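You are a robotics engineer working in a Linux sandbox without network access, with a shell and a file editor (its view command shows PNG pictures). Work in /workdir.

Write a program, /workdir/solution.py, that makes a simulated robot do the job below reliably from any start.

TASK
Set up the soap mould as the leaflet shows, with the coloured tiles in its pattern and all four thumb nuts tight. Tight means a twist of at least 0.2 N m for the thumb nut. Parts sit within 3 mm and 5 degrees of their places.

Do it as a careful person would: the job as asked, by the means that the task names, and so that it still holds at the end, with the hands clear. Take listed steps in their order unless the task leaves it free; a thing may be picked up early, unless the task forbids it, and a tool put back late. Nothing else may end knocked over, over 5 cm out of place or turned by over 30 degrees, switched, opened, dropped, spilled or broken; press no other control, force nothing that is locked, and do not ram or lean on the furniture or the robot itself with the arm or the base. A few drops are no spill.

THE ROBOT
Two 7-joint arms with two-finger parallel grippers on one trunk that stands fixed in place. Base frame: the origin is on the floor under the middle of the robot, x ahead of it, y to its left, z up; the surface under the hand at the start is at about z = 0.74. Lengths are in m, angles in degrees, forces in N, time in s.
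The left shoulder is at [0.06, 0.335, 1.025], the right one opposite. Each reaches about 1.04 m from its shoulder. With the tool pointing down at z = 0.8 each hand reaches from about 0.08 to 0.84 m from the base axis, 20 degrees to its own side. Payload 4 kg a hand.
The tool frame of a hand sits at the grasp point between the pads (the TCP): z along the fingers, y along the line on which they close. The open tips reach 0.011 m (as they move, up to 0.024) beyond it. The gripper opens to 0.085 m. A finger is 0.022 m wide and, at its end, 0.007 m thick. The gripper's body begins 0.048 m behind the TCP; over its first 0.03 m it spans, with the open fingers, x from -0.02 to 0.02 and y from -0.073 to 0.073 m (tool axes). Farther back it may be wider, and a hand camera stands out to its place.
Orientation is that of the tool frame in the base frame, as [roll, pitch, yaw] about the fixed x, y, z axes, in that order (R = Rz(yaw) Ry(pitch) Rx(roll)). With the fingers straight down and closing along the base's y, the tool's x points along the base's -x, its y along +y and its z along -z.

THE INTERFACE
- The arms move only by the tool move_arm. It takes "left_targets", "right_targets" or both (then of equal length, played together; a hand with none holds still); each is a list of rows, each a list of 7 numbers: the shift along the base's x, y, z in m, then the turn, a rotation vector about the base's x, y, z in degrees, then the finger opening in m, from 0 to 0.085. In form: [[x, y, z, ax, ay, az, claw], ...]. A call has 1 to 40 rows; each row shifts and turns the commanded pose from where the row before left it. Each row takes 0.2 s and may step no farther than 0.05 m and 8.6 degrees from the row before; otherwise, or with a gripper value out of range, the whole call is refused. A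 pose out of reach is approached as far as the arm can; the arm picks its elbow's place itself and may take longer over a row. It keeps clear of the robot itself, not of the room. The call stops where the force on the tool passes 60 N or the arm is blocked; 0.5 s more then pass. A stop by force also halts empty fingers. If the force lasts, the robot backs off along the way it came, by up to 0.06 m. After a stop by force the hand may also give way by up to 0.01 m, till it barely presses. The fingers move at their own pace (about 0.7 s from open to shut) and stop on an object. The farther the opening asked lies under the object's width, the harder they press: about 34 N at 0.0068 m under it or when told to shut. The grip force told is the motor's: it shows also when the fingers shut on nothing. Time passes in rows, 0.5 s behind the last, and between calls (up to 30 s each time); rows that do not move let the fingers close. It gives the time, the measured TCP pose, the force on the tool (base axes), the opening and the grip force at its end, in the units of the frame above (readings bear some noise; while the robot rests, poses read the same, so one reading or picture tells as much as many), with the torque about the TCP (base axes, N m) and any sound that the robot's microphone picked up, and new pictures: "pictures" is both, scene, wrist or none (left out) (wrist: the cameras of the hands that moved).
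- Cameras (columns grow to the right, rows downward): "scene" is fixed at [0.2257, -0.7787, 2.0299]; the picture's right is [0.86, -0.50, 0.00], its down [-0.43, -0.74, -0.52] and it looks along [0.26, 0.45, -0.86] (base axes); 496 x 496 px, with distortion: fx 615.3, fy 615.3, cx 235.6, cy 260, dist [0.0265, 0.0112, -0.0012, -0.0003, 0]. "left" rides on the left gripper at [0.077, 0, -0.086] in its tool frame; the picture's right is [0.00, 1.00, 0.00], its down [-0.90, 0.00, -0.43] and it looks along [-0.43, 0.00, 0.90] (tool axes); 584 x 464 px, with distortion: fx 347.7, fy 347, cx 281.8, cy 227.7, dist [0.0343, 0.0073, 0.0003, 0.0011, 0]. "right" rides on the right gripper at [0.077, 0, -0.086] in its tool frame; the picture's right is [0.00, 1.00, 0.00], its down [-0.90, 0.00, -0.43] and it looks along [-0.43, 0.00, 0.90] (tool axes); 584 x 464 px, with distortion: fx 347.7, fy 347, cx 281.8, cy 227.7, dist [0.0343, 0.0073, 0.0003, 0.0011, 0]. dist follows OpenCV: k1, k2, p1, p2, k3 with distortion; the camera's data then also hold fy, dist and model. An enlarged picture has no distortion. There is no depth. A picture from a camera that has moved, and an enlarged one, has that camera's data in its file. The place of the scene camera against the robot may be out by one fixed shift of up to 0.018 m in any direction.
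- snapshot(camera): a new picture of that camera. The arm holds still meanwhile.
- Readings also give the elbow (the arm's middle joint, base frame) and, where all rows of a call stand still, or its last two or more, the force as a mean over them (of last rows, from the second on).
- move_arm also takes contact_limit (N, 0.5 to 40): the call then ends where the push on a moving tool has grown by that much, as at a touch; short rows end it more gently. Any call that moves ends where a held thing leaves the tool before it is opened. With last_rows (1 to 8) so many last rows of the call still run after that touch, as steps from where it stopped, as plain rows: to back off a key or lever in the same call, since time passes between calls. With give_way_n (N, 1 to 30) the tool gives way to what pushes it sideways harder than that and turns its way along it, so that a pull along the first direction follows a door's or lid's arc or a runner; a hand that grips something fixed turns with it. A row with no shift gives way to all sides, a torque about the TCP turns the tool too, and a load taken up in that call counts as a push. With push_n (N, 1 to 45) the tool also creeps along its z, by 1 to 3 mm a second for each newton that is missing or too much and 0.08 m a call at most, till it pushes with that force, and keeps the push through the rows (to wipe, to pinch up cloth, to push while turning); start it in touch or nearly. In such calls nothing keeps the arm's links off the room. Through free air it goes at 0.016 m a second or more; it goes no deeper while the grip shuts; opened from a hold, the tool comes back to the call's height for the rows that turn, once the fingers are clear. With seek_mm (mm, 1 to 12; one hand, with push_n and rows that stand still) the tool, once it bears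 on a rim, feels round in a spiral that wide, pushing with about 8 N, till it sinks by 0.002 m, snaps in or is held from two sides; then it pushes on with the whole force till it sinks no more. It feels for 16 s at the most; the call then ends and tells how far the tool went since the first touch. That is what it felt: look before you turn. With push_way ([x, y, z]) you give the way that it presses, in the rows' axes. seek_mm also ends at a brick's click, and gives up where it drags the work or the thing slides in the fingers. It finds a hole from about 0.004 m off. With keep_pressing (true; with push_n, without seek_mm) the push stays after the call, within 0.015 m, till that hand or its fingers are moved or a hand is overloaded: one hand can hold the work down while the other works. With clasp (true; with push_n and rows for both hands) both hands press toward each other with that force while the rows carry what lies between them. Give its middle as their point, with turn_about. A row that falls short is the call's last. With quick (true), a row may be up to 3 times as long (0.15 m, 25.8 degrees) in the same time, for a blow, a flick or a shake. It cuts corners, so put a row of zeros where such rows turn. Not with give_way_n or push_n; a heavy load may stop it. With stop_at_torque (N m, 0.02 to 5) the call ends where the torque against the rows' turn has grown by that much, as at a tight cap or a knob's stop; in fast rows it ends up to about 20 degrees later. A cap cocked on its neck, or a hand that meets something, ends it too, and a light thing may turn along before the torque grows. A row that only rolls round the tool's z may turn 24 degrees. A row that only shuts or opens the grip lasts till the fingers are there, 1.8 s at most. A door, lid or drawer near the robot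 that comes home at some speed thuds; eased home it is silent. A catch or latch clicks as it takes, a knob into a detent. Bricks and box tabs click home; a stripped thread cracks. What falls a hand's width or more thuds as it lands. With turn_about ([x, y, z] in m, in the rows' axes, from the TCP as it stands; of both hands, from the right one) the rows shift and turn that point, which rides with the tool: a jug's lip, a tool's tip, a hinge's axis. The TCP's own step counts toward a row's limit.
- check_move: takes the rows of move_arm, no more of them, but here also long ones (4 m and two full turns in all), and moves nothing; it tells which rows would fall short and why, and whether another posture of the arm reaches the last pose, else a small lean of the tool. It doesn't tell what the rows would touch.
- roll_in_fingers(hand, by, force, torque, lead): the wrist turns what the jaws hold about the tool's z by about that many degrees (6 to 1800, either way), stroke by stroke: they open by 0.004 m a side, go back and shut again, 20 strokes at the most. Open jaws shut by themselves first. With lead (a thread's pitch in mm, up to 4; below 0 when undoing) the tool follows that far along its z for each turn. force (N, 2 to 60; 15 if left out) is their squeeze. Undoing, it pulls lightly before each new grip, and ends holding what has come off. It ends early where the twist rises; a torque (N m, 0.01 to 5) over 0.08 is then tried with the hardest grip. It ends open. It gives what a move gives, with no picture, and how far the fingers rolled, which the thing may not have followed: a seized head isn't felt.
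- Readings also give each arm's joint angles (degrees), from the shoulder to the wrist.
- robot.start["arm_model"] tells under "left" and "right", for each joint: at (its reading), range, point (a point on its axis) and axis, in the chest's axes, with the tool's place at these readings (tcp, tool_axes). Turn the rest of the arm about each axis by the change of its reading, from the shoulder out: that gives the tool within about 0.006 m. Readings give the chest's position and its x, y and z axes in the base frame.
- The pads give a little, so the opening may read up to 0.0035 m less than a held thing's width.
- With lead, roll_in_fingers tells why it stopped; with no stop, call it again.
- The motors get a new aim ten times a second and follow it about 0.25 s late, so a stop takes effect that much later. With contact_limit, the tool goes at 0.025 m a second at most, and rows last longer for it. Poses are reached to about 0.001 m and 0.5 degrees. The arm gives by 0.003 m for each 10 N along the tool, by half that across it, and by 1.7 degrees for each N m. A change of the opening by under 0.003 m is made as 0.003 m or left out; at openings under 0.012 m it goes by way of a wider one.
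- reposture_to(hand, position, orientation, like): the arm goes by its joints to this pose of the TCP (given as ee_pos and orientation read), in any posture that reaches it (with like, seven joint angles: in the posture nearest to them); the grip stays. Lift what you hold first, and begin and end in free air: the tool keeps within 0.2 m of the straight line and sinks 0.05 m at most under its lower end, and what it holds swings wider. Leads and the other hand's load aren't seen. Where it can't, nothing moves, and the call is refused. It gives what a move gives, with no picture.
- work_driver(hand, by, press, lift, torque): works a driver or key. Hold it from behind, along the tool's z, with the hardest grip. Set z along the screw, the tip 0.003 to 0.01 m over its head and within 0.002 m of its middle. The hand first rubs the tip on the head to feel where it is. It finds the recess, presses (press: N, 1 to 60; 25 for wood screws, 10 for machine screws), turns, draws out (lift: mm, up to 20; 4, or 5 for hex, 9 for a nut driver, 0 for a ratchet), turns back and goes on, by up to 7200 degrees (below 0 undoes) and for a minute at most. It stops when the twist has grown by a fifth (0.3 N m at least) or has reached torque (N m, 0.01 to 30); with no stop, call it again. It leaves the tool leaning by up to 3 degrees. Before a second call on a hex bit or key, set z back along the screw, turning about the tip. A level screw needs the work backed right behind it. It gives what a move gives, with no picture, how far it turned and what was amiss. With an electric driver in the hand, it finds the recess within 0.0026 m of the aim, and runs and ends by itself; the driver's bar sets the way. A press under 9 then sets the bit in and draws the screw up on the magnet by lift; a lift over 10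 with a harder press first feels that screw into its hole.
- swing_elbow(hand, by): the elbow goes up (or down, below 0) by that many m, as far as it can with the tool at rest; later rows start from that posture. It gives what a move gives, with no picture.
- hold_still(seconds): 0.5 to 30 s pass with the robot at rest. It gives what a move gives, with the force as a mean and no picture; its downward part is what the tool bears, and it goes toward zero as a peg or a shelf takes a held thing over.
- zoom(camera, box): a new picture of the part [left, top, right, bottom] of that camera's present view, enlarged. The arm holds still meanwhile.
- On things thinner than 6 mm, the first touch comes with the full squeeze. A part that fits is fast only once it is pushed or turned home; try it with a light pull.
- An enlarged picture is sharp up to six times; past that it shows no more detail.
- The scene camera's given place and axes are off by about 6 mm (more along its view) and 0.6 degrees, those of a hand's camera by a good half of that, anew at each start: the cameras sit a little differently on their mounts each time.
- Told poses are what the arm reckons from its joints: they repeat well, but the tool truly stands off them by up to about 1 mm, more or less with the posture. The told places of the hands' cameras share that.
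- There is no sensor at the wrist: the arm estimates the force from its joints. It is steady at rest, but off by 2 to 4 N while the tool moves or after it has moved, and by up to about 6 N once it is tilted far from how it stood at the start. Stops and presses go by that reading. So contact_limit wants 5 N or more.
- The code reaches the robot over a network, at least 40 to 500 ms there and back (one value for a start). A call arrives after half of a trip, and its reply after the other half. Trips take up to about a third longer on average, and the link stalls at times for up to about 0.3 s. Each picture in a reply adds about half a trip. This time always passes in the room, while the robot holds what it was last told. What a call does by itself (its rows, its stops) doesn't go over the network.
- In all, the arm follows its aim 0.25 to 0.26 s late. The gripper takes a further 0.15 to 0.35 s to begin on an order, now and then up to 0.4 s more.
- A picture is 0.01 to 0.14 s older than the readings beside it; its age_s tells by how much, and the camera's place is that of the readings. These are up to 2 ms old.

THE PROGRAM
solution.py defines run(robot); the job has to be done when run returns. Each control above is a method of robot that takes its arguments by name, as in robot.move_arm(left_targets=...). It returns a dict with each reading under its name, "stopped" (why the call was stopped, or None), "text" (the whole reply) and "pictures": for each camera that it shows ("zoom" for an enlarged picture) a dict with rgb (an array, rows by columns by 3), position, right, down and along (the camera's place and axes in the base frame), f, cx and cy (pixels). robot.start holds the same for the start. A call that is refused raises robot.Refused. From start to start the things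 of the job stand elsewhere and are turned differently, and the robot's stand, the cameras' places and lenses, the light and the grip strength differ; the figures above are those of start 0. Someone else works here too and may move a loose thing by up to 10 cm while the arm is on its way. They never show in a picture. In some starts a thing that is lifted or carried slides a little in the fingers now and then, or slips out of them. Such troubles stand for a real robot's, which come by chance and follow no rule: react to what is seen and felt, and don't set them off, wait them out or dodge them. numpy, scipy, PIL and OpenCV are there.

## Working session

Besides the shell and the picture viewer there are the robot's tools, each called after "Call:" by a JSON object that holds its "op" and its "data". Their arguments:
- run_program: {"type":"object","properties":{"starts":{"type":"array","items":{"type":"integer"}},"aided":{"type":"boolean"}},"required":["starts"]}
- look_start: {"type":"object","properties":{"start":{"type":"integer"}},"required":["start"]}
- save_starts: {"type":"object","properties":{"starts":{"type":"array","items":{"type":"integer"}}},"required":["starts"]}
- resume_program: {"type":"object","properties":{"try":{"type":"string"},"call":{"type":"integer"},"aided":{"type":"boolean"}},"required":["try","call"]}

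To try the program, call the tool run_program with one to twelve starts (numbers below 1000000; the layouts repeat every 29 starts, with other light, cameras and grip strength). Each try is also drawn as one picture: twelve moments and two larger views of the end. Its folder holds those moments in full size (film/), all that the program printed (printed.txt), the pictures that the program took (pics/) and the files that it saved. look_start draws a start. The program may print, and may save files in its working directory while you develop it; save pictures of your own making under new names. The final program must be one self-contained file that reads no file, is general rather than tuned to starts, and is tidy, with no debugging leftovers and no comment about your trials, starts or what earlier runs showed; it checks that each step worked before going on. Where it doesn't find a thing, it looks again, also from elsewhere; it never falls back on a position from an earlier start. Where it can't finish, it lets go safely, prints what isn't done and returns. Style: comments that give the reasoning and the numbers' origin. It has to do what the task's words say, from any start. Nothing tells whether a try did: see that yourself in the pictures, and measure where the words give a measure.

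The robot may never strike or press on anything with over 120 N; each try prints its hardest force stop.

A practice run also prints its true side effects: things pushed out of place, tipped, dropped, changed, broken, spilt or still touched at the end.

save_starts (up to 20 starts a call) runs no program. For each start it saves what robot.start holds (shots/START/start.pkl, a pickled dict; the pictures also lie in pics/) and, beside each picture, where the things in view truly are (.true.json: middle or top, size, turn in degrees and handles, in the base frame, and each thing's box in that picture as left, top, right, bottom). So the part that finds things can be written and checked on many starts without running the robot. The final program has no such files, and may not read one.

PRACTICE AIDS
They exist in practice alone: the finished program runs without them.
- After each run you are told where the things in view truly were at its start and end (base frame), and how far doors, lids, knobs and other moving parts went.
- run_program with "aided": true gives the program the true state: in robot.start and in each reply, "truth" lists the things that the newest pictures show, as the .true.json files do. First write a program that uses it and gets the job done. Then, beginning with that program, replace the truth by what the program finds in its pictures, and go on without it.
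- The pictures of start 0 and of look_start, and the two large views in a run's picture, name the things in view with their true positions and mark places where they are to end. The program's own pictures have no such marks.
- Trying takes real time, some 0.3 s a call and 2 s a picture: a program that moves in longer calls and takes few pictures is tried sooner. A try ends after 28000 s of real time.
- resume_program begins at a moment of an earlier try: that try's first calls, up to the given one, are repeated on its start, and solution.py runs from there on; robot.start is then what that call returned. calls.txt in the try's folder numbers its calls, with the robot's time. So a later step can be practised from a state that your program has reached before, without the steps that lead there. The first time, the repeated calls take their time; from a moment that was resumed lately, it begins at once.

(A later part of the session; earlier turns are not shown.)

```bash
cd /workdir && sed -n 1330,1720p solution.py
```

```text
        tips += (up * 10 * abs(np.sin(slant)) + np.cross(up, across) * 8 * np.sin(2 * slant)) * MM
        self.tool = frame(tips - rot[:, 2] * tip_depth(self.width), rot)
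        self.take = pivot @ frame(rot=turn("x", roll)) @ inv(pivot) @ self.tool
        self.opening = self.width + 2 * play + depth * abs(np.sin(np.radians(roll)))
        self.load = moved(inv(self.tool), [kind.hull])
        self.up, self.offset, self.lean, self.roll = up, abs(offset), abs(lean), abs(roll)
        self.slack = 2 * MM         # by which the opening may differ from the width
        self.cost = (self.lean + 400 * self.offset + 4 * self.roll + 20 * (play < PLAY) + 30 * shallow
                     + 30 * (up[2] > 0.5 and not self.proper))

    def askew(self, rot):
        """The same hold on a nut that is turned by rot; it swivels somehow as the pads close."""
        grip = copy.copy(self)
        grip.tool = grip.take = NUT.hull[0] @ frame(rot=rot.T) @ inv(NUT.hull[0]) @ self.tool
        grip.up, grip.proper, grip.slack, grip.cost = rot[2] * (0, 1, 1), False, 17 * MM, self.cost + 60
        return grip


def grips(kind, up=UP):
    """All ways to take a part of which the side nearest to up (own frame) lies on top."""
    k = np.abs(up).argmax()
    return grips_from(kind, k, np.sign(up[k]))


@functools.lru_cache(None)
def grips_from(kind, k, sign):
    up = np.eye(3)[k] * sign
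    lines = [s * e for e in np.eye(3) for s in (1, -1) if e @ up == 0 and e @ kind.size < 0.06]
    if kind is NUT and k == 2:
        lines = [turn("z", angle)[0] for angle in range(0, 360, 30)]
    offsets = [0] if k == 0 else [*kind.offsets]
    ways = list(itertools.product(lines, offsets, LEANS))
    if kind.size[0] > 0.1 and k:
        if k == 2:
            ways += itertools.product(lines, offsets, (0, 24, -24), (15, -15, 30, -30))
        # A board that stands or lies close along something else may still be free toward an end.
        outer = np.linspace(0.046, kind.size[0] / 2 - 0.012, 1 + int(kind.size[0] / 0.1))
        ways += itertools.product(lines, [*outer, *-outer], LEANS)
        offsets += [*outer, *-outer]
    # The very tips would only catch the collar of a nut that lies on its head.
    shallow = (False,) if kind is NUT and up[2] < 0 else (False, True)
    ways += itertools.product(lines, offsets, LEANS[:5], [0], [TIGHT], shallow)
    return sorted((Grip(kind, up, *way) for way in ways), key=lambda grip: grip.cost)


class Planner(Scene):
    """Chooses arms, grips and places; it moves nothing."""

    def __init__(self, arms):
        super().__init__()
        self.arms = arms
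        self.misses = []        # tool poses at which a grip came to nothing

    @property
    def cruise(self):
        tops = [p.middle[2] + np.abs(p.pose[2, :3]) @ p.kind.hull[1] for p in self.loose()]
        return max([TABLE + STUD_TOP * MM, *tops]) + HEADROOM

    def raised(self, tool, load=()):
        """A tool pose lifted as far as it takes to clear all parts."""
        return shifted(tool, UP * max(0.0, self.cruise - lowest(moved(tool, [*hand_boxes(0.03), *load]))))

    def other(self, arm):
        return self.arms[arm is self.arms[0]]

    def room(self, tool, opening, *but):
        """Clearance of a hand from the table and from all things but the named ones.

        The leaflet's place is known less well: only the finger tips may come close to it."""
        hand = moved(tool, hand_boxes(opening))
        near = [b for p in self.things(*but) if norm(p.middle - tool[:3, 3]) < 0.36 for b in p.bulk]
        return min(clearance(hand, near + self.card), clearance(hand[4:], self.card) - 8 * MM,
                   lowest(hand) - TABLE + 3 * MM)

    def effort(self, arm, tool, opening, load, *but):
        """How awkward a pose is for a hand that comes to it from above; infinite if it cannot."""
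        over = self.raised(tool, load)
        if not (arm.reaches(tool) and arm.reaches(over)):
            return np.inf
        room = self.room(tool, opening, *but)
        if room < 1.5 * MM or clearance(moved(over, hand_boxes(opening)), self.card) < 10 * MM:
            return np.inf
        return abs(arm.wound(tool)) / 30 - min(room, 8 * MM) / MM + 10 * arm.stretch(tool)

    def failures(self, tool):
        """How often a hand has come to nothing at this very pose."""
        return sum(norm((T - tool)[:3, 3]) < 0.01 and (np.abs(T[:3, :3].T @ tool[:3, :3]).diagonal() > 0.985).all()
                   for T in self.misses)

    def taking(self, arm, part, grip, pose=None, *but):
        """The effort to take a part; a grip that has failed there comes last."""
        tool = (part.pose if pose is None else pose) @ grip.take
        effort = self.effort(arm, tool, grip.opening, grip.load, part, *but)
        # The fingers must not close on a neighbour as well.
        if effort == np.inf or self.room(tool, grip.width, part, *but) < -2 * MM:
            return np.inf
        return effort + 60 * self.failures(tool)

    def fitting(self, arm, part, grip, slot):
        """The effort to fit a part with a grip, and the seat for it."""
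        # A nut is turned in the hold in which it is set on, so the tool has to stand upright.
        if not grip.proper or grip.roll or grip.offset > 0.03 or grip.lean > (0 if slot.kind is NUT else 36):
            return np.inf, None
        return min(((self.effort(arm, self.base.pose @ seat @ grip.tool, grip.width + 10 * MM, grip.load, part), seat)
                    for seat in slot.seats), key=lambda way: way[0])

    def fitting_grips(self, part, slot):
        """The ways (cost, arm, grip) in which a part can be set into a slot."""
        ways = [(grip.cost + self.fitting(arm, part, grip, slot)[0], arm, grip)
                for grip in grips(part.kind) for arm in self.arms]
        return sorted((way for way in ways if way[0] < np.inf), key=lambda way: way[0])

    def snag(self, part):
        """Where along its length a stud sticks deepest in a part that is not in its seat, or None."""
        tips = put(inv(part.pose) @ self.base.pose, np.array([(x, y, STUD_TOP) for x, y in STUDS]) * MM)
        inside = [(z, x) for x, y, z in tips if part.kind is SIDE and z > 0 and np.hypot(abs(x) - 0.11, y) < 0.01]
        return max(inside)[1] if inside else None

    def any_grips(self, part):
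        """The ways (cost, arm, grip) to take a part just for moving it; it is drawn off a stud from close by."""
        snag, ways = self.snag(part), grips(part.kind, part.pose[2, :3])
        if part.kind is NUT:
            # Against the mould or the leaflet, the fingers have to close along the wall.
            ways = ways + [grip.askew(turn("z", -heading(wall)) @ part.pose[:3, :3])
                           for wall in (self.base.pose, self.card[0][0]) for grip in grips(NUT)]
        return [(grip.cost + (0 if snag is None else 1500 * abs(grip.tool[0, 3] - 0.7 * snag)), arm, grip)
                for grip in ways for arm in self.arms]

    def best_pick(self, part, ways, pose=None, *but):
        """The best of some ways (cost, arm, grip) once the taking is counted in, or None."""
        best = (np.inf,)
        for cost, arm, grip in ways:
            # No taking has an effort below -8.
            if cost - 8 < best[0]:
                best = min(best, (cost + self.taking(arm, part, grip, pose, *but), arm, grip), key=lambda way: way[0])
        return best if best[0] < np.inf else None

    def wall_at(self, around):
        """The slot of the board that has to come out next to make room in some boxes, or None."""
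        # The head of a nut reaches over the corner of an end board, and locks it.
        nuts = [b for slot in self.slots if slot.kind is NUT and slot.part for b in slot.part.bulk]
        walls = [slot for slot in self.slots
                 if slot.kind in (END, SHORT, LONG) and slot.done and clearance(slot.part.bulk, nuts) > 5 * MM]
        gaps = [clearance(slot.part.bulk, around) for slot in walls]
        if min(gaps, default=0) > -0.005:
            return None
        # The long divider locks the others.
        return walls[-1] if walls[-1].kind is LONG else walls[np.argmin(gaps)]

    def best_shove(self, part):
        """How to push a part to where the fingers have room for it: (arm, tool, shift) or None."""
        hull, ways = moved(part.pose, [part.kind.hull]), self.any_grips(part)
        T, half = hull[0]
        others = [*self.card, *(b for p in self.things(part) for b in p.solids)]
        for length, k, sign in itertools.product((0.025, 0.05, 0.1), np.flatnonzero(np.abs(T[2, :3]) < 0.5), (1, -1)):
            way = sign * unit(T[:3, k] * (1, 1, 0))
            # What the part lies against or on will guide it.
            swept = [(shifted(T, way * d), half) for d in np.linspace(0, length, 6)]
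            if (clearance(swept, others) < -3 * MM or self.inland(put(swept[-1][0], CORNERS * half)).min() < 0.03
                    or not self.best_pick(part, ways, shifted(part.pose, way * length))):
                continue
            behind = frame(T[:3, 3] - way * (half[k] + 0.016), np.c_[way, np.cross(UP, way), UP])
            leans = [(0, 0), *(turn("z", a)[:2, :2] @ way[:2] * lean for lean in (10, 20, 40) for a in range(0, 360, 45))]
            for lean, arm, twist in itertools.product(leans, self.arms, (90, -90, 0, 180)):
                rot = leaning(heading(behind) + twist, lean)
                tool = frame(behind[:3, 3] - rot[:, 2] * tip_depth(0), rot)
                tool = shifted(tool, UP * (lowest(hull) + MM - lowest(moved(tool, hand_boxes(0)))))
                if (not self.failures(tool) and clearance(moved(tool, hand_boxes(0)), hull) > 2 * MM and all(
                        self.effort(arm, shifted(tool, way * d), 0, (), part) < np.inf for d in (0, length / 2, length))):
                    return arm, tool, way * (length + 0.008)
        return None

    def meeting(self, kind, giver, grip):
        """Where a part that is held the wrong way up passes to the other hand: (pose, grip) or None."""
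        taker = self.other(giver)
        hold = moved(grip.tool, hand_boxes(grip.width + 8 * MM))
        for second in grips(kind):
            if not second.proper or second.lean or second.roll or clearance(
                    hold, moved(second.tool, hand_boxes(second.opening))) < 1.5 * MM:
                continue
            # The hands come from their own sides, both leaning alike.
            a, b = grip.tool[:3, 2], second.tool[:3, 2]
            sideways = unit(b - a) * giver.side
            for down in [unit(a + b)] if a @ b > -0.9 else [turn(a, k) @ grip.tool[:3, 0] for k in range(0, 360, 45)]:
                pose = frame(MEETING, np.array([np.cross(down, sideways), sideways, -down])) @ inv(kind.hull[0])
                if all(arm.reaches(pose @ g.tool) and abs(arm.wound(pose @ g.tool)) < 110
                       for arm, g in ((giver, grip), (taker, second))):
                    return pose, second
        return None

    def passing_grips(self, part, slot):
        """The ways (cost, arm, grip) to take a part that is not upright and hand it over.

        It is best if the other hand can fit it straight away."""
        ways = []
        for grip, arm in itertools.product(grips(part.kind, part.pose[2, :3]), self.arms):
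            if grip.lean <= 24 and not grip.roll and (meeting := self.meeting(part.kind, arm, grip)):
                fits = self.fitting(self.other(arm), part, meeting[1], slot)[0] < np.inf
                ways.append((grip.cost + 40 * (not fits), arm, grip))
        return sorted(ways, key=lambda way: way[0])

    def spot(self, arm, part, grip, ways, keep_free=()):
        """A free place where a hand can set a part down, so that one of the ways takes it again.

        With no ways, or none that works, any free place is given. The part keeps its top side."""
        level = turn("x", np.degrees(np.arctan2(*grip.up[1:]))) if grip.up[0] == 0 else turn("y", -90 * grip.up[0])
        centre, half = part.kind.hull
        taken = [*keep_free, *(b for p in self.things(part) for b in moved(p.pose, [p.kind.hull]))]
        spots = CELLS[::2, ::2].reshape(-1, 3)
        free = np.min([self.inland(spots), *(np.hypot(*np.maximum(np.abs(put(inv(T), spots)) - size, 0)[:, :2].T)
                                             for T, size in taken)], 0)
        spots = spots[free > 0.04]
        # Best are places in front of the robot, near the hand's own side, with room round them.
        spots = spots[np.argsort(np.hypot(*(spots[:, :2] - (0.48, 0.12 * arm.side)).T)
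                                 - 2 * np.minimum(free[free > 0.04], 0.07))]
        fallback = None
        for point, yaw in itertools.product(spots[:300], range(0, 360, 30)):
            pose = frame(point + UP * (np.abs(grip.up) @ half), turn("z", yaw) @ level) @ inv(centre)
            hull = moved(pose, [part.kind.hull])
            if (arm.stretch(pose @ grip.tool) < REACH
                    and self.inland(put(hull[0][0], CORNERS * half)).min() > 0.03
                    and clearance(hull, taken) > 0.015
                    and self.effort(arm, pose @ grip.tool, grip.opening, grip.load, part) < np.inf):
                if not ways or self.best_pick(part, ways, pose):
                    return pose, True
                fallback = pose if fallback is None else fallback
        return fallback, False

    def shortfall(self, base):
        """By how much an upright hand that turns a nut lacks reach or room, at the worst stud."""
        lacks = []
        for x, y in STUDS:
            tools = [frame(put(base, np.array([x, y, 105]) * MM), leaning(twist)) for twist in range(0, 360, 45)]
            lacks.append(min(arm.stretch(tools[0]) for arm in self.arms) - (REACH - 0.012))
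            if max(lacks) < 0:
                low = [b for tool in tools for b in moved(shifted(tool, -0.02 * UP), hand_boxes(0.04)[-1:])]
                lacks.append(0.02 - clearance(low, self.card))
        return max(lacks)

    def stud_holds(self, shift):
        """A stud and a tool pose for each hand, by which they can slide the base together; or None."""
        holds = [[], []]
        for k, slot, twist in itertools.product((0, 1), self.vacant(NUT), range(0, 360, 45)):
            # The studs stand 10 mm proud of the sides, on which the nuts have their seats.
            tool = frame((self.base.pose @ slot.seats[0])[:3, 3] + UP * (1.8 * MM + tip_depth(STUD)), leaning(twist))
            cost = sum(self.effort(self.arms[k], shifted(tool, d), STUD + 2 * PLAY, (), *self.things()) for d in (0, shift))
            if cost < np.inf:
                holds[k].append((cost, tool))
        for (_, left), (_, right) in sorted(itertools.product(*holds), key=lambda pair: pair[0][0] + pair[1][0]):
            if left[1, 3] > right[1, 3] + 0.06 and clearance(*(moved(T, hand_boxes(0.03)) for T in (left, right))) > 0.025:
                return left, right
        return None

    def best_slide(self, beside=None):
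        """How to slide the base within reach and away from a part beside it, or None.

        Returns the shift, the tool poses, the swept boxes and the parts in the way."""
        base, best = self.base.pose, (np.inf, None)
        fixed = [self.card, self.rack.solids[:1], beside.bulk if beside else []]
        least = [min(5 * MM, clearance(moved(base, [BASE.hull]), boxes) - MM) for boxes in fixed]
        shifts = [np.array([x, y, 0]) / 100 for x in range(-22, 3, 2) for y in range(-20, 21, 2)]
        for shift in sorted(shifts, key=norm):
            if norm(shift) > best[0]:
                break
            if self.shortfall(shifted(base, shift)) > 0:
                continue
            swept = [b for k in np.linspace(0.1, 1, 10) for b in moved(shifted(base, k * shift), [BASE.hull])]
            if (any(clearance(swept, boxes) < room for boxes, room in zip(fixed, least))
                    or clearance(swept[-1:], fixed[2]) < 0.03
                    or self.inland(put(swept[-1][0], CORNERS * BASE.hull[1])).min() < 0.015):
                continue
            in_way = [p for p in self.loose(beside) if clearance(swept, moved(p.pose, [p.kind.hull])) < 5 * MM]
            # Clearing a part away is as much bother as 0.1 m more of sliding.
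            cost = norm(shift) + 0.1 * len(in_way)
            if cost < best[0] and (tools := self.stud_holds(shift)):
                best = cost, (shift, tools, swept, in_way)
        return best[1]

    def lookouts(self, arm, point, distance):
        """Poses from which an arm's camera sees a point from a distance."""
        outward = unit((point - arm.shoulder)[:2])
        poses = [self.raised(arm.facing(point, leaning(twist, outward * lean), distance, -5))
                 for lean in (0, -15, 15, -30, 30, 45) for twist in range(0, 360, 30)]
        return [T for T in poses if arm.reaches(T) and self.room(T, WIDE_OPEN) > 0.015]

    def viewpoints(self, point, distance, count):
        """An arm, and poses from which its camera sees a point from well apart."""
        arm = self.arms[int(point[1] < 0)]
        poses = self.lookouts(arm, point, distance)
        chosen = sorted(poses, key=lambda T: norm((T @ LENS)[:2, 3] - point[:2]))[:1]
        while 0 < len(chosen) < count:
            # Apart counts up to 0.6 of the distance: beyond that a steeper view is better.
            chosen.append(max(poses, key=lambda T: 0.2 * (T @ LENS)[2, 3] + min(
                0.6 * distance, *(norm((T @ LENS - C @ LENS)[:3, 3]) for C in chosen))))
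        return arm, sorted(chosen, key=lambda T: abs(arm.wound(T) - np.copysign(180, arm.wound_now)))


# ---------------------------------------------------------------- handling

SWEEPS = ((0.6, 0.42), (0.5, 0.33), (0.66, 0.36))     # how far ahead the cameras aim, and from how far
SKIM = 0.016        # of a carried nut over all things: it may slide down by 12 mm and still be held
# Points round the base (mm, its frame), 48 mm from its edges: there a low hand passes the mould.
DETOUR = [(125, 140), (180, 85), (180, -85), (125, -140), (-125, -140), (-180, -85), (-180, 85), (-125, 140)]


class Hands(Planner):
    """Looking, taking and setting down."""

    def __init__(self, robot):
        link = Link(robot)
        super().__init__([Arm(link, hand) for hand in HANDS])

    def route(self, arm, goal):
        """Poses that lead up, over all parts, round the leaflet and down to a goal."""
        start, end = self.raised(arm.aim, arm.load), self.raised(goal, arm.load)
        routes, rise = [], len(arm.swept([start]))
        # Where the direct way is no good, the arm draws in or goes higher before it swings.
        for extra, radius in itertools.product((0, 0.12), (REACH, 0.62, 0.54, 0.46)):
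            inner = [arm.with_wrist(np.minimum(arm.wrist(T), (radius, np.inf, np.inf)), T[:3, :3]) for T in (start, end)]
            # A hand that swings from one lean to another may dip on the way.
            dip = max(0.0, self.cruise - 0.012 - lowest(arm.swept([start, *inner, end])[rise:]))
            poses = [start, *(shifted(T, UP * (dip + extra)) for T in inner), end]
            poses = [T for T, before in zip([*poses, goal], [arm.aim, *poses]) if not np.allclose(T, before)]
            faults = (sum(not arm.reaches(T, 0.3) for T in arm.path(poses))
                      + 100 * (clearance(arm.swept(poses), self.card) < 6 * MM))
            routes.append((faults, poses))
            if not faults:
                break
        return min(routes, key=lambda route: route[0])[1]

    def low_route(self, arm, goal):
        """Poses that keep a nut close over the table and take it round the mould, or None.

        From full height, a nut that slips may roll off the table or fall between the dividers."""
        def risk(tour):
            corners = np.array([arm.aim[:3, 3], *tour, goal[:3, 3]])
            points = np.linspace(corners[:-1], corners[1:], 20)
            over_base = (np.abs(put(inv(self.base.pose), points)) < BASE.hull[1])[..., :2].all(-1)
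            return np.hypot(*np.diff(corners[:, :2].T)) @ (1 + 8 * (over_base | (self.inland(points) < 0.03)).mean(0))

        def least_height(T):
            T = shifted(T, UP * (TABLE + SKIM - lowest(moved(T, hand))))
            while clearance(moved(T, hand), things) < SKIM:
                T = shifted(T, UP * 0.008)
            return T[2, 3]

        if arm.part is None or arm.part.kind is not NUT or max(arm.aim[2, 2], goal[2, 2]) > -np.cos(np.radians(40)):
            return None
        hand, things = [*hand_boxes(NUT.width), *arm.load], [b for p in self.things() for b in p.bulk]
        ring = put(self.base.pose, np.c_[np.multiply(DETOUR, MM), np.full(8, goal[2, 3] - TABLE)])
        tours = [ring[(first + way * np.arange(n)) % 8] for first in range(8) for way in (1, -1) for n in range(1, 6)]
        for tour in sorted([[], *tours], key=risk)[:24]:
            poses = arm.path([self.raised(arm.aim, arm.load), *(frame(p, goal[:3, :3]) for p in tour), goal], 0.025)
            if all(arm.stretch(shifted(T, -0.07 * UP)) < REACH for T in poses):
                heights = ndimage.maximum_filter1d([*map(least_height, poses)], 3)
                poses = [frame((*T[:2, 3], z), T[:3, :3]) for T, z in zip(poses, heights)] + [goal]
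                if all(arm.reaches(T, 0.3) for T in poses) and clearance(arm.swept(poses), self.card) > 10 * MM:
                    return poses
        return None

    def travel(self, arm, goal, claw=None, alone=True):
        """Take a hand to a pose in free air; alone: the other arm makes way first."""
        if alone:
            self.park(self.other(arm))
        # In free air the measured pose is the true commanded one; the reckoned one drifts.
        arm.aim = arm.pose
        if claw is not None and self.raised(arm.aim)[2, 3] > arm.aim[2, 3] + 0.01:
            arm.move(self.raised(arm.aim))       # the fingers must not spread among the parts
        arm.move(*(self.low_route(arm, goal) or self.route(arm, goal)), claw=claw, rest=2)
        miss = gap(goal, arm.pose)
        if norm(miss[:3]) > 0.01 or norm(miss[3:]) > np.radians(5):
            raise Trouble(f"the {arm.hand} arm did not get to its goal")
        arm.lift_elbow()

    def park(self, arm):
        if norm(arm.pose[:3, 3] - arm.home[:3, 3]) > 0.015:
            self.travel(arm, arm.home, alone=False)

    def look_from(self, arm, pose):
        self.travel(arm, pose, WIDE_OPEN)
        return arm.look()

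    def sweep(self, arm, x, distance):
        """Views of an arm's half of the table; the picture's long side lies along x."""
        rot = leaning(90 * arm.side, (0, -12 * arm.side))
        return [self.look_from(arm, arm.facing((x, y * arm.side, TABLE), rot, distance, -13.5))
                for y in (0.46, 0.23, 0.0)]

    def circle(self, point, distance, count=3):
        """Views of a point from several sides."""
        arm, poses = self.viewpoints(point, distance, count)
```

```bash
cd /workdir && sed -n 1720,2050p solution.py
```

```text
        arm, poses = self.viewpoints(point, distance, count)
        return [self.look_from(arm, T) for T in poses]

    def inspect(self, part):
        """Measure how a part lies from close by; returns the views."""
        views = self.circle(part.middle, 0.26)
        T = self.locate(part, views, 0.03 + part.kind.size[0] / 2)
        part.pose, part.state = (part.pose, "moved") if T is None else (T, "known")
        return views

    def find_again(self, part):
        """Look for a part round where it was, all over the table and in the mould; returns close views of it."""
        spot = np.r_[part.middle[:2], TABLE]
        looks = [lambda: self.circle(spot, 0.38),
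                 lambda: [view for arm in self.arms for view in self.sweep(arm, *SWEEPS[0])],
                 lambda: self.circle(self.base.middle, 0.3, 4),
                 lambda: [view for arm in self.arms for view in self.sweep(arm, *SWEEPS[1])]]
        for look in looks:
            views = look()
            if part.state == "fallen":
                self.review(views)
            if (T := self.locate(part, views, np.inf)) is not None:
                part.pose, part.state = T, "seen"
                views = self.inspect(part)
                if part.state == "known":
                    return views
        self.parts.remove(part)
        raise Trouble(f"the {part} is nowhere to be seen")

    def sight_base(self, views, hidden=()):
        """Measure the base anew in some views; the parts on it count as well.

        A camera misjudges distance by up to 3 mm. The base is kept on the table, and the
        pose that is returned, with that error, serves for judging the same views."""
        loose = [b for p in self.loose() for b in p.solids]
        T, share, count = fit(views, self.mould(), self.base.pose, spread((3, 3, 2), (0, 0, 1)), [*hidden, *loose])
        if share < 0.6:
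            self.base.state = "moved"
            raise Trouble("the base is no longer where it was")
        self.set_base(flat(*T[:2, 3], TABLE, heading(T)))
        return T

    def find_base(self):
        """Look for the base round where it was: by its colour, then by its edges alone."""
        views, old, mould = self.circle(self.base.middle, 0.4), self.base.pose, self.mould()
        masks = self.masks(BASE, views, self.base, *(p for p in self.parts if p.seat is not None))
        found = propose(masks, BASE.outline, np.eye(3), lambda points: self.inland(points) > 0)
        # The base looks the same both ways round, and it cannot have turned that far.
        starts = [T @ flat(0, 0, 0, 180 * round(heading(inv(T) @ old) / 180)) for T, _ in found[:3]]
        starts += [old @ flat(x, y, 0, yaw) for x, y, yaw in itertools.product(*[(0, -0.06, 0.06)] * 2, (0, -16, 16))]
        for T in starts:
            for mm, degrees in ((35, 9), (6, 2)):
                T, share, _ = fit(views, mould, T, spread((mm, mm, 0), (0, 0, degrees)))
            if share > 0.7:
                self.set_base(T)
                self.base.state = "known"
                return
        raise Trouble("the base is nowhere to be seen")

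    def pick(self, arm, part, grip):
        self.travel(arm, self.raised(part.pose @ grip.take), grip.opening)
        view, doubt = arm.look(), sliding(part.pose, 7, 3 * (part.kind is not NUT))
        # From afar it is easy to mistake which face of a side has the grooves.
        starts = [part.pose @ flip for flip in part.kind.flips if flip[2, 2] > 0 and (part.upright or flip[0, 0] > 0)]
        fits = [fit([view], part.kind.shape, T, doubt, self.screens(part)) for T in starts]
        best = np.argmax([share for _, share, _ in fits])
        T, share, _ = fits[best]
        if share < 0.7:
            part.state = "moved"
            raise Trouble(f"the {part} is no longer where it was")
        part.pose = T
        if best:
            raise Trouble(f"the {part} stands the other way round")
        self.close_on(arm, part, grip, UP)
        if self.snag(part) is not None:
            # Askew on a stud, a side jams like a drawer. It is set upright, then level about its higher end.
            end = frame((np.copysign(STUDS[0][0] * MM, part.pose[2, 0]), 0, 0))
            pivot = flat(*(part.pose @ end)[:3, 3], heading(part.pose))
            for slope in (np.degrees(np.arcsin(part.pose[2, 0])), 0):
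                arm.move(pivot @ frame(rot=turn("y", -slope)) @ inv(arm.held @ end), step=0.003)
        self.lift(arm)

    def lift(self, arm):
        """Raise the held part clear of what it lay on; if the base comes up with it, put it back."""
        start, part = arm.aim, arm.part
        for _ in range(4):
            free = clearance(moved(arm.pose, arm.load), self.base.bulk) > MM
            arm.move(shifted(arm.aim, UP * 0.02), step=0.01)
            if free:
                return
            # No part weighs 1.5 N, the base with its tiles weighs 10, and the reading is off by up to 6.
            if arm.reading("contact_force")[2] < -8:
                arm.go(start, step=0.005, contact_limit=20)
                self.misses.append(start)
                self.let_go(arm, arm.way.opening)
                part.state, self.base.state = "fallen", "moved"
                raise Trouble(f"the {part} is stuck in the mould")

    def close_on(self, arm, part, grip, back):
        """Go in on a part, against the direction back, and grip it."""
        def give_up(why):
            arm.aim = arm.pose
            arm.grip(grip.opening)
            arm.move(shifted(arm.aim, back * 0.06))
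            self.misses.append(tool)
            part.fumbles += 1
            part.state = part.state if part.state == "held" else "moved"
            raise Trouble(f"the {part} could not be gripped: {why}")

        tool = part.pose @ grip.take
        arm.aim = arm.pose
        arm.move(shifted(tool, back * 0.035), rest=2)
        arm.go(shifted(tool, arm.aim[:3, 3] - arm.pose[:3, 3]), contact_limit=10)
        if norm(arm.pose[:3, 3] - tool[:3, 3]) > 5 * MM:
            give_up("the fingers met something")
        if grip.height < 6 * MM:
            # So little stands proud that the tips must scrape what it lies on; they swing down as they close.
            # Beside a part that rests on others, they must not get deep enough to catch those.
            others = [b for p in self.things(part) for b in p.solids] if levelled(part.kind, part.pose)[1] else []
            deeper = next((d for d in (0.006, 0.004) if clearance(
                moved(shifted(tool, -UP * d), hand_boxes(grip.width)[:2]), others) > 0), 0.002)
            arm.go(shifted(arm.aim, -UP * deeper), step=0.0015, contact_limit=7)
            arm.aim = arm.pose
            arm.move(shifted(arm.aim, UP * (tip_depth(grip.width) - tip_depth(grip.opening))), rest=1)
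        arm.grip(0.0)
        miss = gap(tool, arm.pose)
        if abs(arm.opening - grip.width) > grip.slack:
            give_up("it is not between the fingers")
        part.state, part.fumbles = "held", 0
        # The pads centre and square the part; only a miss along their faces remains.
        arm.part, arm.way, arm.held = part, grip, inv(grip.tool @ frame(miss[:3] * (1, 0, 1)))

    def let_go(self, arm, opening, back=UP):
        part, arm.part = arm.part, None
        part.pose = arm.pose @ arm.held
        arm.grip(opening)
        arm.aim = arm.pose
        arm.move(self.raised(shifted(arm.aim, back * 0.06)), rest=1)

    def set_down(self, arm, pose):
        """Stand the held part at a free spot. It is let go only when the table bears it."""
        part, tool = arm.part, pose @ inv(arm.held)
        self.travel(arm, self.raised(tool, arm.load))
        arm.move(shifted(tool, UP * 0.025))
        arm.go(shifted(tool, -UP * 0.006), step=0.003, contact_limit=8)
        self.let_go(arm, arm.way.opening)
        T, share, _ = fit([arm.look()], part.kind.shape, pose, sliding(pose, 6, 4), self.screens(part))
        # From above, a nut looks much the same whichever way up it has come to lie.
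        part.pose, part.state = T, "known" if share > 0.7 and part.kind is not NUT else "fallen"

    def set_aside(self, arm, ways=()):
        self.lift(arm)
        pose, _ = self.spot(arm, arm.part, arm.way, ways)
        if pose is None:
            raise Trouble(f"there is no free spot for the {arm.part}")
        self.set_down(arm, pose)

    def relay(self, part, ways, keep_free=()):
        """Move a part to a spot from which one of the ways (cost, arm, grip) can take it."""
        options = self.any_grips(part)
        for _ in range(6):
            best = self.best_pick(part, options)
            if best is None:
                break
            _, arm, grip = best
            pose, serves = self.spot(arm, part, grip, ways, keep_free)
            if serves:
                self.pick(arm, part, grip)
                return self.set_down(arm, pose)
            options = [way for way in options if way[2] is not grip or way[1] is not arm]
        if not self.make_room(part, options, bool(keep_free)):
            part.state = "moved"        # perhaps it does not lie as was thought
            raise Trouble(f"no hand can bring the {part} to where it is needed")

    def make_room(self, part, ways, alone=False):
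        """Make room for the fingers at a part; returns whether there was anything to try.

        alone: nothing but the part itself may be moved."""
        around = moved(part.pose, [part.kind.hull], 0.03)
        costs = {p: (self.best_pick(part, ways, None, p) or (np.inf,))[0] for p in self.loose(part)
                 if not alone and clearance(p.bulk, around) < 0 and self.best_pick(p, self.any_grips(p))}
        if min(costs.values(), default=np.inf) == np.inf and (shove := self.best_shove(part)):
            self.shove(part, *shove)
        elif costs:
            self.relay(min(costs, key=costs.get), (), around)
        elif not alone and (wall := self.wall_at(around)):
            self.relay(wall.vacate(), (), around)
        elif not alone and -3 * MM < clearance(part.solids, self.base.bulk) < 0.02 and self.best_slide(part):
            self.slide_base(part)
        else:
            return False
        return True

    def shove(self, part, arm, tool, shift):
        """Push a part along with the shut fingers."""
        self.travel(arm, self.raised(tool), 0.0)
        arm.move(shifted(tool, UP * 0.035), rest=1)
        # The tips feel for the ground, so as to pass 1 mm over it and not over the part.
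        arm.go(shifted(tool, -UP * 0.004), step=0.003, contact_limit=7)
        arm.move(shifted(arm.aim, UP * 0.003))
        arm.go(shifted(arm.aim, shift), step=0.005, contact_limit=10)
        arm.move(shifted(arm.aim, -unit(shift) * 0.005), self.raised(shifted(arm.aim, -unit(shift) * 0.005)))
        self.misses.append(tool)
        part.pose, part.state = shifted(part.pose, shift), "fallen"

    def slide_base(self, beside=None):
        """Slide the base by two of its studs until the hands can work all over it, and at a part beside it."""
        slide = self.best_slide(beside)
        if slide is None:
            raise Trouble("there is no room to slide the base nearer")
        shift, tools, swept, in_way = slide
        if in_way:
            return self.relay(in_way[0], (), swept)
        holds, hands = [inv(self.base.pose) @ tool for tool in tools], []
        try:
            for arm, hold in zip(self.arms, holds):
                self.travel(arm, self.raised(self.base.pose @ hold), STUD + 2 * PLAY, alone=not hands)
                self.sight_base([arm.look()], hands)
                arm.aim = arm.pose
                arm.go(self.base.pose @ hold, contact_limit=10)
                arm.grip(0.0)
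                if abs(arm.opening - STUD) > 2 * MM:
                    raise Trouble("the stud is not between the fingers")
                hands += moved(arm.pose, hand_boxes(STUD))
            # The base slides at about 8 N; much more means that it has met something.
            start, n = arm.pose, int(np.ceil(norm(shift) / 0.004))
            for count in np.diff([*range(0, n, 40), n]):
                rows = [[*map(float, shift / n), 0, 0, 0, 0.0]] * count
                if arm.link.call("move_arm", left_targets=rows, right_targets=rows, contact_limit=25)["stopped"]:
                    break
            self.set_base(shifted(self.base.pose, (arm.pose - start)[:3, 3] * (1, 1, 0)))
        finally:
            for arm in self.arms:
                arm.aim = arm.pose
                arm.grip(STUD + 2 * PLAY)
            for arm in self.arms:
                arm.move(self.raised(shifted(arm.pose, UP * 0.06)))
        self.park(self.arms[0])
        self.sight_base([arm.look()])

    def hand_over(self, giver):
        """Pass a part that is held the wrong way up to the other hand, which takes it by its top."""
        part, taker = giver.part, self.other(giver)
        pose, grip = self.meeting(part.kind, giver, giver.way)
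        self.travel(giver, pose @ inv(giver.held))
        part.pose = giver.pose @ giver.held
        back = part.pose[:3, 2]
        self.travel(taker, shifted(part.pose @ grip.tool, back * 0.07), grip.opening, alone=False)
        giver.move(rest=1)
        T, share, _ = fit([taker.look()], part.kind.shape, part.pose, spread(4, 3),
                          moved(giver.pose, hand_boxes(giver.opening), MM))
        if share > 0.7:
            part.pose = T
        self.close_on(taker, part, grip, back)
        self.let_go(giver, giver.way.width + 8 * MM, -giver.pose[:3, 2])
        self.park(giver)
        return taker


# --------------------------------------------------------------------- job

# Little sideways moves (mm, along and across the part) that feel for a pocket, a stud or a groove.
RING = [(1.6, 0), (0, 1.6), (-1.6, 0), (0, -1.6), (1.6, 0), (0, 0)]
CROSS = [(0, 1.5), (0, 0), (2.2, 0), (-2.2, 0), (0, 0), (0, -1.2), (0, 0)]
LINE = [(2.2, 0), (-2.2, 0), (0, 0)]
# Height over its seat at which a part meets the mould, how far aside it is landed, how it feels.
# A board that lands beside its grooves bears on both sides and is levelled by that.
ENTRY = {SIDE: (50.3, 0, RING), END: (40, -2.5, CROSS), SHORT: (40, -2.5, CROSS), LONG: (40, 0, LINE),
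         **{kind: (3, 0, RING) for kind in TILES.values()}}
SEAT = 14.7     # the deck as the boards feel it; the pockets are 3 deep


class Slot:
    """A place on the base for one part; its seats are the ways round in which that may sit."""

    def __init__(self, kind, x, y, z, yaws):
        self.kind, self.part, self.done = kind, None, False
        self.steps = self.troubles = 0
        self.tries = 0      # how often a part was brought to it
        self.rolled = 0     # degrees that a nut has been turned by
        self.seats = [flat(x * MM, y * MM, z * MM, yaw) for yaw in yaws]

    def vacate(self):
        """Count the part in this slot as loose again; returns it."""
        part, self.part, self.done, self.rolled = self.part, None, False, 0
        part.seat = None
        return part

    def __str__(self):
        x, y = self.seats[0][:2, 3] / MM
        return f"{self.kind.name} at ({x:.0f}, {y:.0f}) mm on the base"


def slots(pattern):
    """All places in the order of the leaflet's steps."""
    return [*(Slot(TILES[colour], x, y, SEAT - 3, (90, -90)) for colour, (x, y) in zip(pattern, POCKETS)),
            Slot(SIDE, 0, 70, SEAT, [180]), Slot(SIDE, 0, -70, SEAT, [0]),
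            *(Slot(END, x, 0, SEAT, (90, -90)) for x, width in GROOVES if width > 10),
            *(Slot(SHORT, x, 0, SEAT, (90, -90)) for x, width in GROOVES if width < 10),
            Slot(LONG, 0, 0, SEAT, (0, 180)),
            *(Slot(NUT, x, y, SEAT + 40, range(0, 360, 90)) for x, y in STUDS)]


class Job(Hands):
    """The steps of the leaflet, their checks, and the way back from what goes wrong."""

    doubtful = False        # whether something may have disturbed the parts that are fitted

    def survey(self):
        views = []
        for arm in self.arms:
            for sweep in SWEEPS:
                if arm.calibrate(more := self.sweep(arm, *sweep)):
                    views += more
                    break
            else:
                raise Trouble(f"the {arm.hand} camera shows nothing clearly")
        self.read_leaflet()
        missing = self.take_stock(views)
        for arm, sweep in itertools.product(self.arms, SWEEPS[1:]):
            if missing:
                more = self.sweep(arm, *sweep)
                views += more
                missing = self.take_stock(more)
        if BASE in missing or RACK in missing:
            raise Trouble("the base or the rack is nowhere to be seen")
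        self.map_ground(views)

    def read_leaflet(self):
        for place in ((0.62, -0.1, 1.08), (0.6, 0.08, 1.1), (0.68, -0.2, 1.06), (0.58, 0.0, 1.02)):
            view = self.look_from(self.arms[1], frame(place, leaning(0, (30, 0))))
```

```bash
cd /workdir && sed -n 2050,2365p solution.py
```

```text
            view = self.look_from(self.arms[1], frame(place, leaning(0, (30, 0))))
            card = find_card(view)
            pattern = card is not None and read_pattern(view, card)
            if pattern:
                self.card, self.slots = moved(card, CARD), slots(pattern)
                return
        raise Trouble("the leaflet cannot be read")

    def advance(self, slot):
        """Take the next step toward filling a slot."""
        if slot.part is not None:
            return self.tighten(slot)
        # What has fallen on the base has to go first.
        deck = moved(self.base.pose, [box((-128, -88, 0), (128, 88, 200))])
        on_base = [p for p in self.loose() if clearance(p.solids, deck) < 0]
        if self.doubtful and not on_base:
            return self.audit()
        loose = [p for p in on_base or self.loose() if p.kind is slot.kind]
        if on_base and not loose:
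            return self.relay(on_base[0], ())
        if not loose:
            return self.parts.append(Part(slot.kind, self.rack.pose, "moved"))
        loose.sort(key=lambda p: norm(p.middle - self.base.middle))
        ways = self.fitting_grips(loose[0], slot)
        if on_base and (not ways or self.snag(loose[0]) is not None):
            return self.relay(loose[0], ())
        if self.shortfall(self.base.pose) > 0.008 and (slot.kind is NUT or not ways or slot.tries > 2):
            return self.slide_base()
        if not ways:
            around = moved(self.base.pose @ slot.seats[0], [slot.kind.hull], 0.03)
            if slot.kind.tile and (wall := self.wall_at(around)):
                return self.relay(wall.vacate(), (), around)
            raise Trouble("no hand has room at the seat")
        picks = [(self.best_pick(p, ways) if p.upright else None, p) for p in loose]
        best, part = min(picks, key=lambda pick: (pick[0] or (1000 + (not pick[1].upright),))[0])
        if part.state == "seen" and (part.kind is END or not part.upright or levelled(part.kind, part.pose)[1]):
            return self.inspect(part)
        if not part.upright:
            passing = self.passing_grips(part, slot)
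            best = self.best_pick(part, passing)
            if best is None:
                return self.relay(part, passing)
        elif best is None:
            return self.relay(part, ways)
        _, arm, grip = best
        self.pick(arm, part, grip)
        if not grip.proper:
            arm = self.hand_over(arm)
        effort, seat = self.fitting(arm, part, arm.way, slot)
        if effort == np.inf:
            return self.set_aside(arm, ways)
        slot.tries += 1
        if part.kind is NUT:
            self.set_on_stud(arm, seat)
        else:
            self.insert(arm, seat, 1.0 + 0.6 * ((slot.tries - 1) % 3))
        self.let_go(arm, arm.way.width + 10 * MM)
        part.state = "fallen"       # until it is seen to sit right
        self.doubtful |= part.kind is LONG      # it has met all the short dividers on its way in
        if part.kind is not NUT and not self.confirm(arm, part, seat):
            raise Trouble(f"the {part} does not sit right")
        self.count_in(slot, part, seat)

    def count_in(self, slot, part, seat):
        part.seat, part.pose, part.state = seat, self.base.pose @ seat, "known"
        slot.part, slot.done = part, part.kind is not NUT

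    def height(self, arm, seat):
        """How high the held part is over its seat."""
        return (inv(self.base.pose @ seat) @ arm.pose @ arm.held)[2, 3]

    def gauge(self, arm, view, doubt):
        """The held part's pose in the tool frame, as a view shows it."""
        T = arm.pose @ arm.held
        seen, share, _ = fit([view], arm.part.kind.shape, T, doubt)
        return inv(arm.pose) @ seen if share > 0.6 else arm.held

    def tipped(self, arm, view):
        """Whether the held nut has tipped about the closing line; a level one reads 2 degrees at most."""
        T = arm.pose @ arm.held @ flat(0, 0, 0, heading(inv(arm.held)))
        for doubt in (spread((6, 0.5, 8), (0, 8, 0)), spread((3, 0.5, 3), (0, 4, 0))):
            T = fit([view], NUT.shape, T, doubt)[0]
        return abs(T[:3, 2] @ arm.pose[:3, 0]) > np.sin(np.radians(7))

    def hover(self, arm, seat, height, aside=0.0):
        """Look at seat and part from above, then hold the part still over the seat."""
        self.travel(arm, self.raised(self.base.pose @ seat @ inv(arm.held), arm.load))
        view = arm.look()
        if arm.part.kind.tile:
            # A round boss may squeeze along the pads, and any part may have slid down in them.
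            arm.held = self.gauge(arm, view, spread((6, 0.5, 9), (0, 5, 3)))
        elif arm.part.kind is NUT:
            if self.tipped(arm, view):
                raise Trouble("the nut has tipped in the fingers")
            # From one view a slide down and a shift aside look alike; under 2.6 mm it is taken for a shift.
            slid = self.gauge(arm, view, spread((0, 0, 12), 0))
            arm.held = slid if gap(arm.held, slid)[2] < -2.6 * MM else self.gauge(arm, view, spread((4, 4, 0), 0))
        seen = self.sight_base([view], moved(arm.pose, arm.load, 2 * MM))
        if not arm.part.kind.tile:
            # Boards and nuts are measured at their known height. To match, the seat is
            # slid along the line of sight until the deck is at its known height too.
            ray = put(seen @ seat, UP * arm.part.kind.size[2]) - view.eye
            error = seen[2, 3] + DECK * MM - (TABLE + SEAT * MM)
            self.set_base(shifted(self.base.pose, -ray * (1, 1, 0) * error / ray[2]))
        arm.aim = arm.pose
        arm.settle(self.base.pose @ seat @ frame((0, aside * MM, height)) @ inv(arm.held))

    def lower(self, arm, seat, height, step, limit):
        """Go down till the held part is at a height over its seat; returns whether it met something."""
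        return bool(arm.go(shifted(arm.aim, UP * (height - self.height(arm, seat))), step=step, contact_limit=limit))

    def insert(self, arm, seat, width):
        """Bring the held tile or board down into its seat, feeling for it; it stays in the fingers.

        width: a factor on the sideways moves."""
        kind = arm.part.kind
        entry, aside, pattern = ENTRY[kind]
        entry *= MM
        # A part that has slid hangs lower than reckoned, by up to 16 mm.
        self.hover(arm, seat, entry + 0.018, aside)
        over = arm.aim
        touched = self.lower(arm, seat, entry - 0.0035, 0.0015, 7)
        slid = max(0.0, self.height(arm, seat) - entry)
        # The arm gives 0.3 mm for each N: 2.5 mm too deep keep it pressing with about 8 N.
        middle = frame((*over[:2, 3], arm.aim[2, 3] - 0.0025 * touched), over[:3, :3])
        axes = (self.base.pose @ seat)[:3, :3]
        arm.go(middle, *(shifted(middle, axes @ (width * x, width * y - aside, -1.5 * (k + 1) / len(pattern)) * MM)
                         for k, (x, y) in enumerate(pattern)), step=0.0011)
        if kind.tile:
            return
        touched = self.lower(arm, seat, 0.004, 0.004, 10) or self.lower(arm, seat, -0.004, 0.0015, 10)
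        # A board that is held up at one end tips in the fingers, and stops 15 mm high or more.
        if self.height(arm, seat) - slid > 0.009:
            raise Trouble(f"the {kind.name} does not go in")
        if kind in (SIDE, END):
            # The play is taken out outward, which leaves the most room for what comes between.
            outward = self.base.pose[:3, :3] @ unit(seat[:3, 3] * (1, 1, 0))
            arm.go(shifted(arm.aim, outward * 0.0018 + UP * 0.003 * (not touched)), step=0.001)

    def set_on_stud(self, arm, seat):
        """Bring the held nut down to the start of the thread; it stays in the fingers."""
        def height():
            # It may have slid down between the pads, or been driven up by the push.
            arm.held = self.gauge(arm, arm.look(), spread((0, 0, 12), 0))
            return self.height(arm, seat) / MM

        self.hover(arm, seat, 0.024)
        self.lower(arm, seat, 0.003, 0.0015, 7)
        # The nut meets the stud's tip 10 mm over its seat, and the thread at 6 mm.
        if (mm := height()) > 7.8:
            arm.go(rest=1, push_n=8, seek_mm=4)
            mm = height()
        if not 3.5 < mm < 7.8:
            raise Trouble("the nut does not go on")

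    def sits(self, views, part, seat):
        """Whether some views show a part in its seat, well within the 3 mm and 5 degrees allowed."""
        place = self.sight_base(views, moved(self.base.pose @ seat, [part.kind.hull], 3 * MM)) @ seat
        doubt = spread(2, 2 * (part.kind is not NUT))
        T, share, count = fit(views, part.kind.shape, place, doubt, self.screens(part), wide=False)
        # Even a board with one end up on the rim matches with three quarters of its edges.
        return share > (0.75 if part.kind.tile else 0.85) and (np.abs(gap(place, T)) < spread(2.3, 3)).all()

    def confirm(self, arm, part, seat):
        """See whether a part that was just let go sits right."""
        place = self.base.pose @ seat
        middle, views = put(place, part.kind.hull[0][:3, 3]), [arm.look()]
        if not part.kind.tile:
            # The camera has looked along the board; its height shows only from aside.
            across = unit(np.cross(views[0].eye - middle, UP))
            poses = sorted(self.lookouts(arm, middle, 0.26), key=lambda T: abs(arm.wound(T) - arm.wound_now) / 4000
                           - min(0.12, abs(((T @ LENS)[:3, 3] - middle) @ across)))
            views += [self.look_from(arm, T) for T in poses[:1]]
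        return self.sits(views, part, seat) or self.sits(self.circle(middle, 0.26), part, seat)

    def audit(self):
        """See that the tiles and boards still sit right; one that is found elsewhere counts as loose."""
        views = self.circle(self.base.middle, 0.3, 4)
        base = self.sight_base(views)
        for slot in [slot for slot in self.slots if slot.done and slot.kind is not NUT]:
            part = slot.part
            _, share, count = fit(views, part.kind.shape, base @ part.seat, spread(2, 2), self.screens(part), wide=False)
            # A part in its seat matches with 0.76 of its edges or more; 5 mm off, with about 0.55.
            if share < 0.7 and count > 40 and (T := self.locate(part, views, np.inf)) is not None:
                if norm(put(T, part.kind.hull[0][:3, 3]) - part.middle) > 3 * MM:
                    slot.vacate()
                    part.pose, part.state = T, "moved"
        self.doubtful = False

    def wring(self, arm, tool):
        """Turn a nut on with the hardest grip; returns whether it proved tight.

        The wrist's torque reading swings by about 0.1 N m, so a single stop at 0.3 proves
        little, but three do. After a stop the hand swings back a little, so the last strokes
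        have none: they go on until the pads slip, at 0.28 to 0.5 N m by the grip's strength."""
        def stroke(**limit):
            arm.aim = arm.pose
            arm.move(tool, rest=1)
            arm.grip(0.0)
            stopped = arm.go(*(tool @ frame(rot=turn("z", a)) for a in range(3, 37, 3)), **limit)
            arm.grip(NUT.width + 2 * PLAY)
            return bool(stopped)

        stops = []
        while stops.count(True) < 3:
            stops.append(stroke(stop_at_torque=0.3))
            if stops.count(False) == 3:
                return False
        for _ in range(3):
            stroke()
        return True

    def tighten(self, slot):
        """Turn a nut that stands on its stud down until it is tight."""
        nut = slot.part
        ways = self.fitting_grips(nut, slot)
        if not ways:
            raise Trouble("no hand has room at the nut")
        _, arm, grip = ways[0]
        nut.seat = self.fitting(arm, nut, grip, slot)[1]
        self.travel(arm, self.raised(self.base.pose @ nut.seat @ grip.tool), grip.opening)
        self.sight_base([arm.look()], grown(nut.bulk, 5 * MM))
        try:
            self.close_on(arm, nut, grip, UP)
        except Trouble:
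            slot.vacate().state = "fallen"
            raise
        arm.part, nut.state = None, "known"
        tool, tight = nut.pose @ grip.tool, False
        arm.grip(grip.opening)
        for _ in range(6):
            # The hand follows the thread down by up to 2.5 mm, and its tips must stay off the side.
            arm.aim = arm.pose
            arm.settle(frame(tool[:3, 3] + 0.0025 * UP, leaning(twist_and_lean(arm.pose)[0])), 0.6 * MM)
            reply = arm.link.call("roll_in_fingers", hand=arm.hand, by=900, force=15, torque=0.25, lead=1.0)
            slot.rolled += reply["fingers rolled"]
            # It takes six turns; after that a weak grip may slip without the rise being felt.
            if (reply["stopped"] or slot.rolled > 2400) and (tight := self.wring(arm, tool)):
                break
        arm.aim = arm.pose
        arm.move(self.raised(shifted(arm.aim, UP * 0.06)), rest=1)
        slot.done = self.confirm(arm, nut, nut.seat) and tight
        if not slot.done:
            raise Trouble("the nut is not tight yet")

    def recover(self):
        """Empty the hands, and find what is not where it was."""
        for arm in self.arms:
            arm.untangle()
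            if arm.part is not None:
                self.set_aside(arm)
        if self.base.state == "moved":
            self.find_base()
        while lost := [p for p in self.parts if p.state in ("moved", "fallen")]:
            self.doubtful |= lost[0].state == "fallen"
            self.check_seats(lost[0], self.find_again(lost[0]))
        if part := next((p for p in self.loose() if p.fumbles > 1), None):
            part.fumbles = 0
            self.make_room(part, self.any_grips(part))
            self.recover()

    def check_seats(self, part, views):
        """Count a part as fitted if it has dropped right into a place for it."""
        for slot in self.vacant(part.kind):
            seat = min(slot.seats, key=lambda seat: norm(gap(self.base.pose @ seat, part.pose)[3:]))
            off = inv(self.base.pose @ seat) @ part.pose
            # A nut that stands less than 8 mm over its seat is on the thread.
            if off[2, 2] > 0.97 and norm(off[:2, 3]) < 0.02 and (
                    norm(off[:2, 3]) < 4 * MM and off[2, 3] < 8 * MM if part.kind is NUT else self.sits(views, part, seat)):
                return self.count_in(slot, part, seat)

    def assemble(self):
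        """Work on the first slot that is not done, again and again."""
        while slot := next((slot for slot in self.slots if not slot.done), None):
            if slot.steps > 40 or slot.troubles > 9:
                raise Trouble(f"the {slot} could not be fitted")
            slot.steps += 1
            try:
                self.recover()
                if not slot.done:
                    self.advance(slot)
                if all(s.done for s in self.slots):
                    self.audit()
            except Trouble as trouble:
                print(f"{slot}: {trouble}")
                slot.troubles += 1

    def finish(self):
        """Leave the hands empty and clear of the work."""
        for arm in self.arms:
            with contextlib.suppress(Trouble):
                if arm.part is not None:
                    self.set_aside(arm)
            with contextlib.suppress(Trouble):
                if arm.part is not None:
                    arm.go(shifted(arm.pose, -UP * 0.3), step=0.005, contact_limit=8)
                    self.let_go(arm, arm.way.opening)
            with contextlib.suppress(Trouble):
                self.park(arm)


def run(robot):
    job = Job(robot)
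    try:
        job.survey()
        job.assemble()
        print("The mould is set up and its nuts are tight.")
    except Trouble as trouble:
        print(f"Given up: {trouble}.")
        print("Not done:", "; ".join(str(slot) for slot in job.slots if not slot.done) or "all of it")
    finally:
        job.finish()
```

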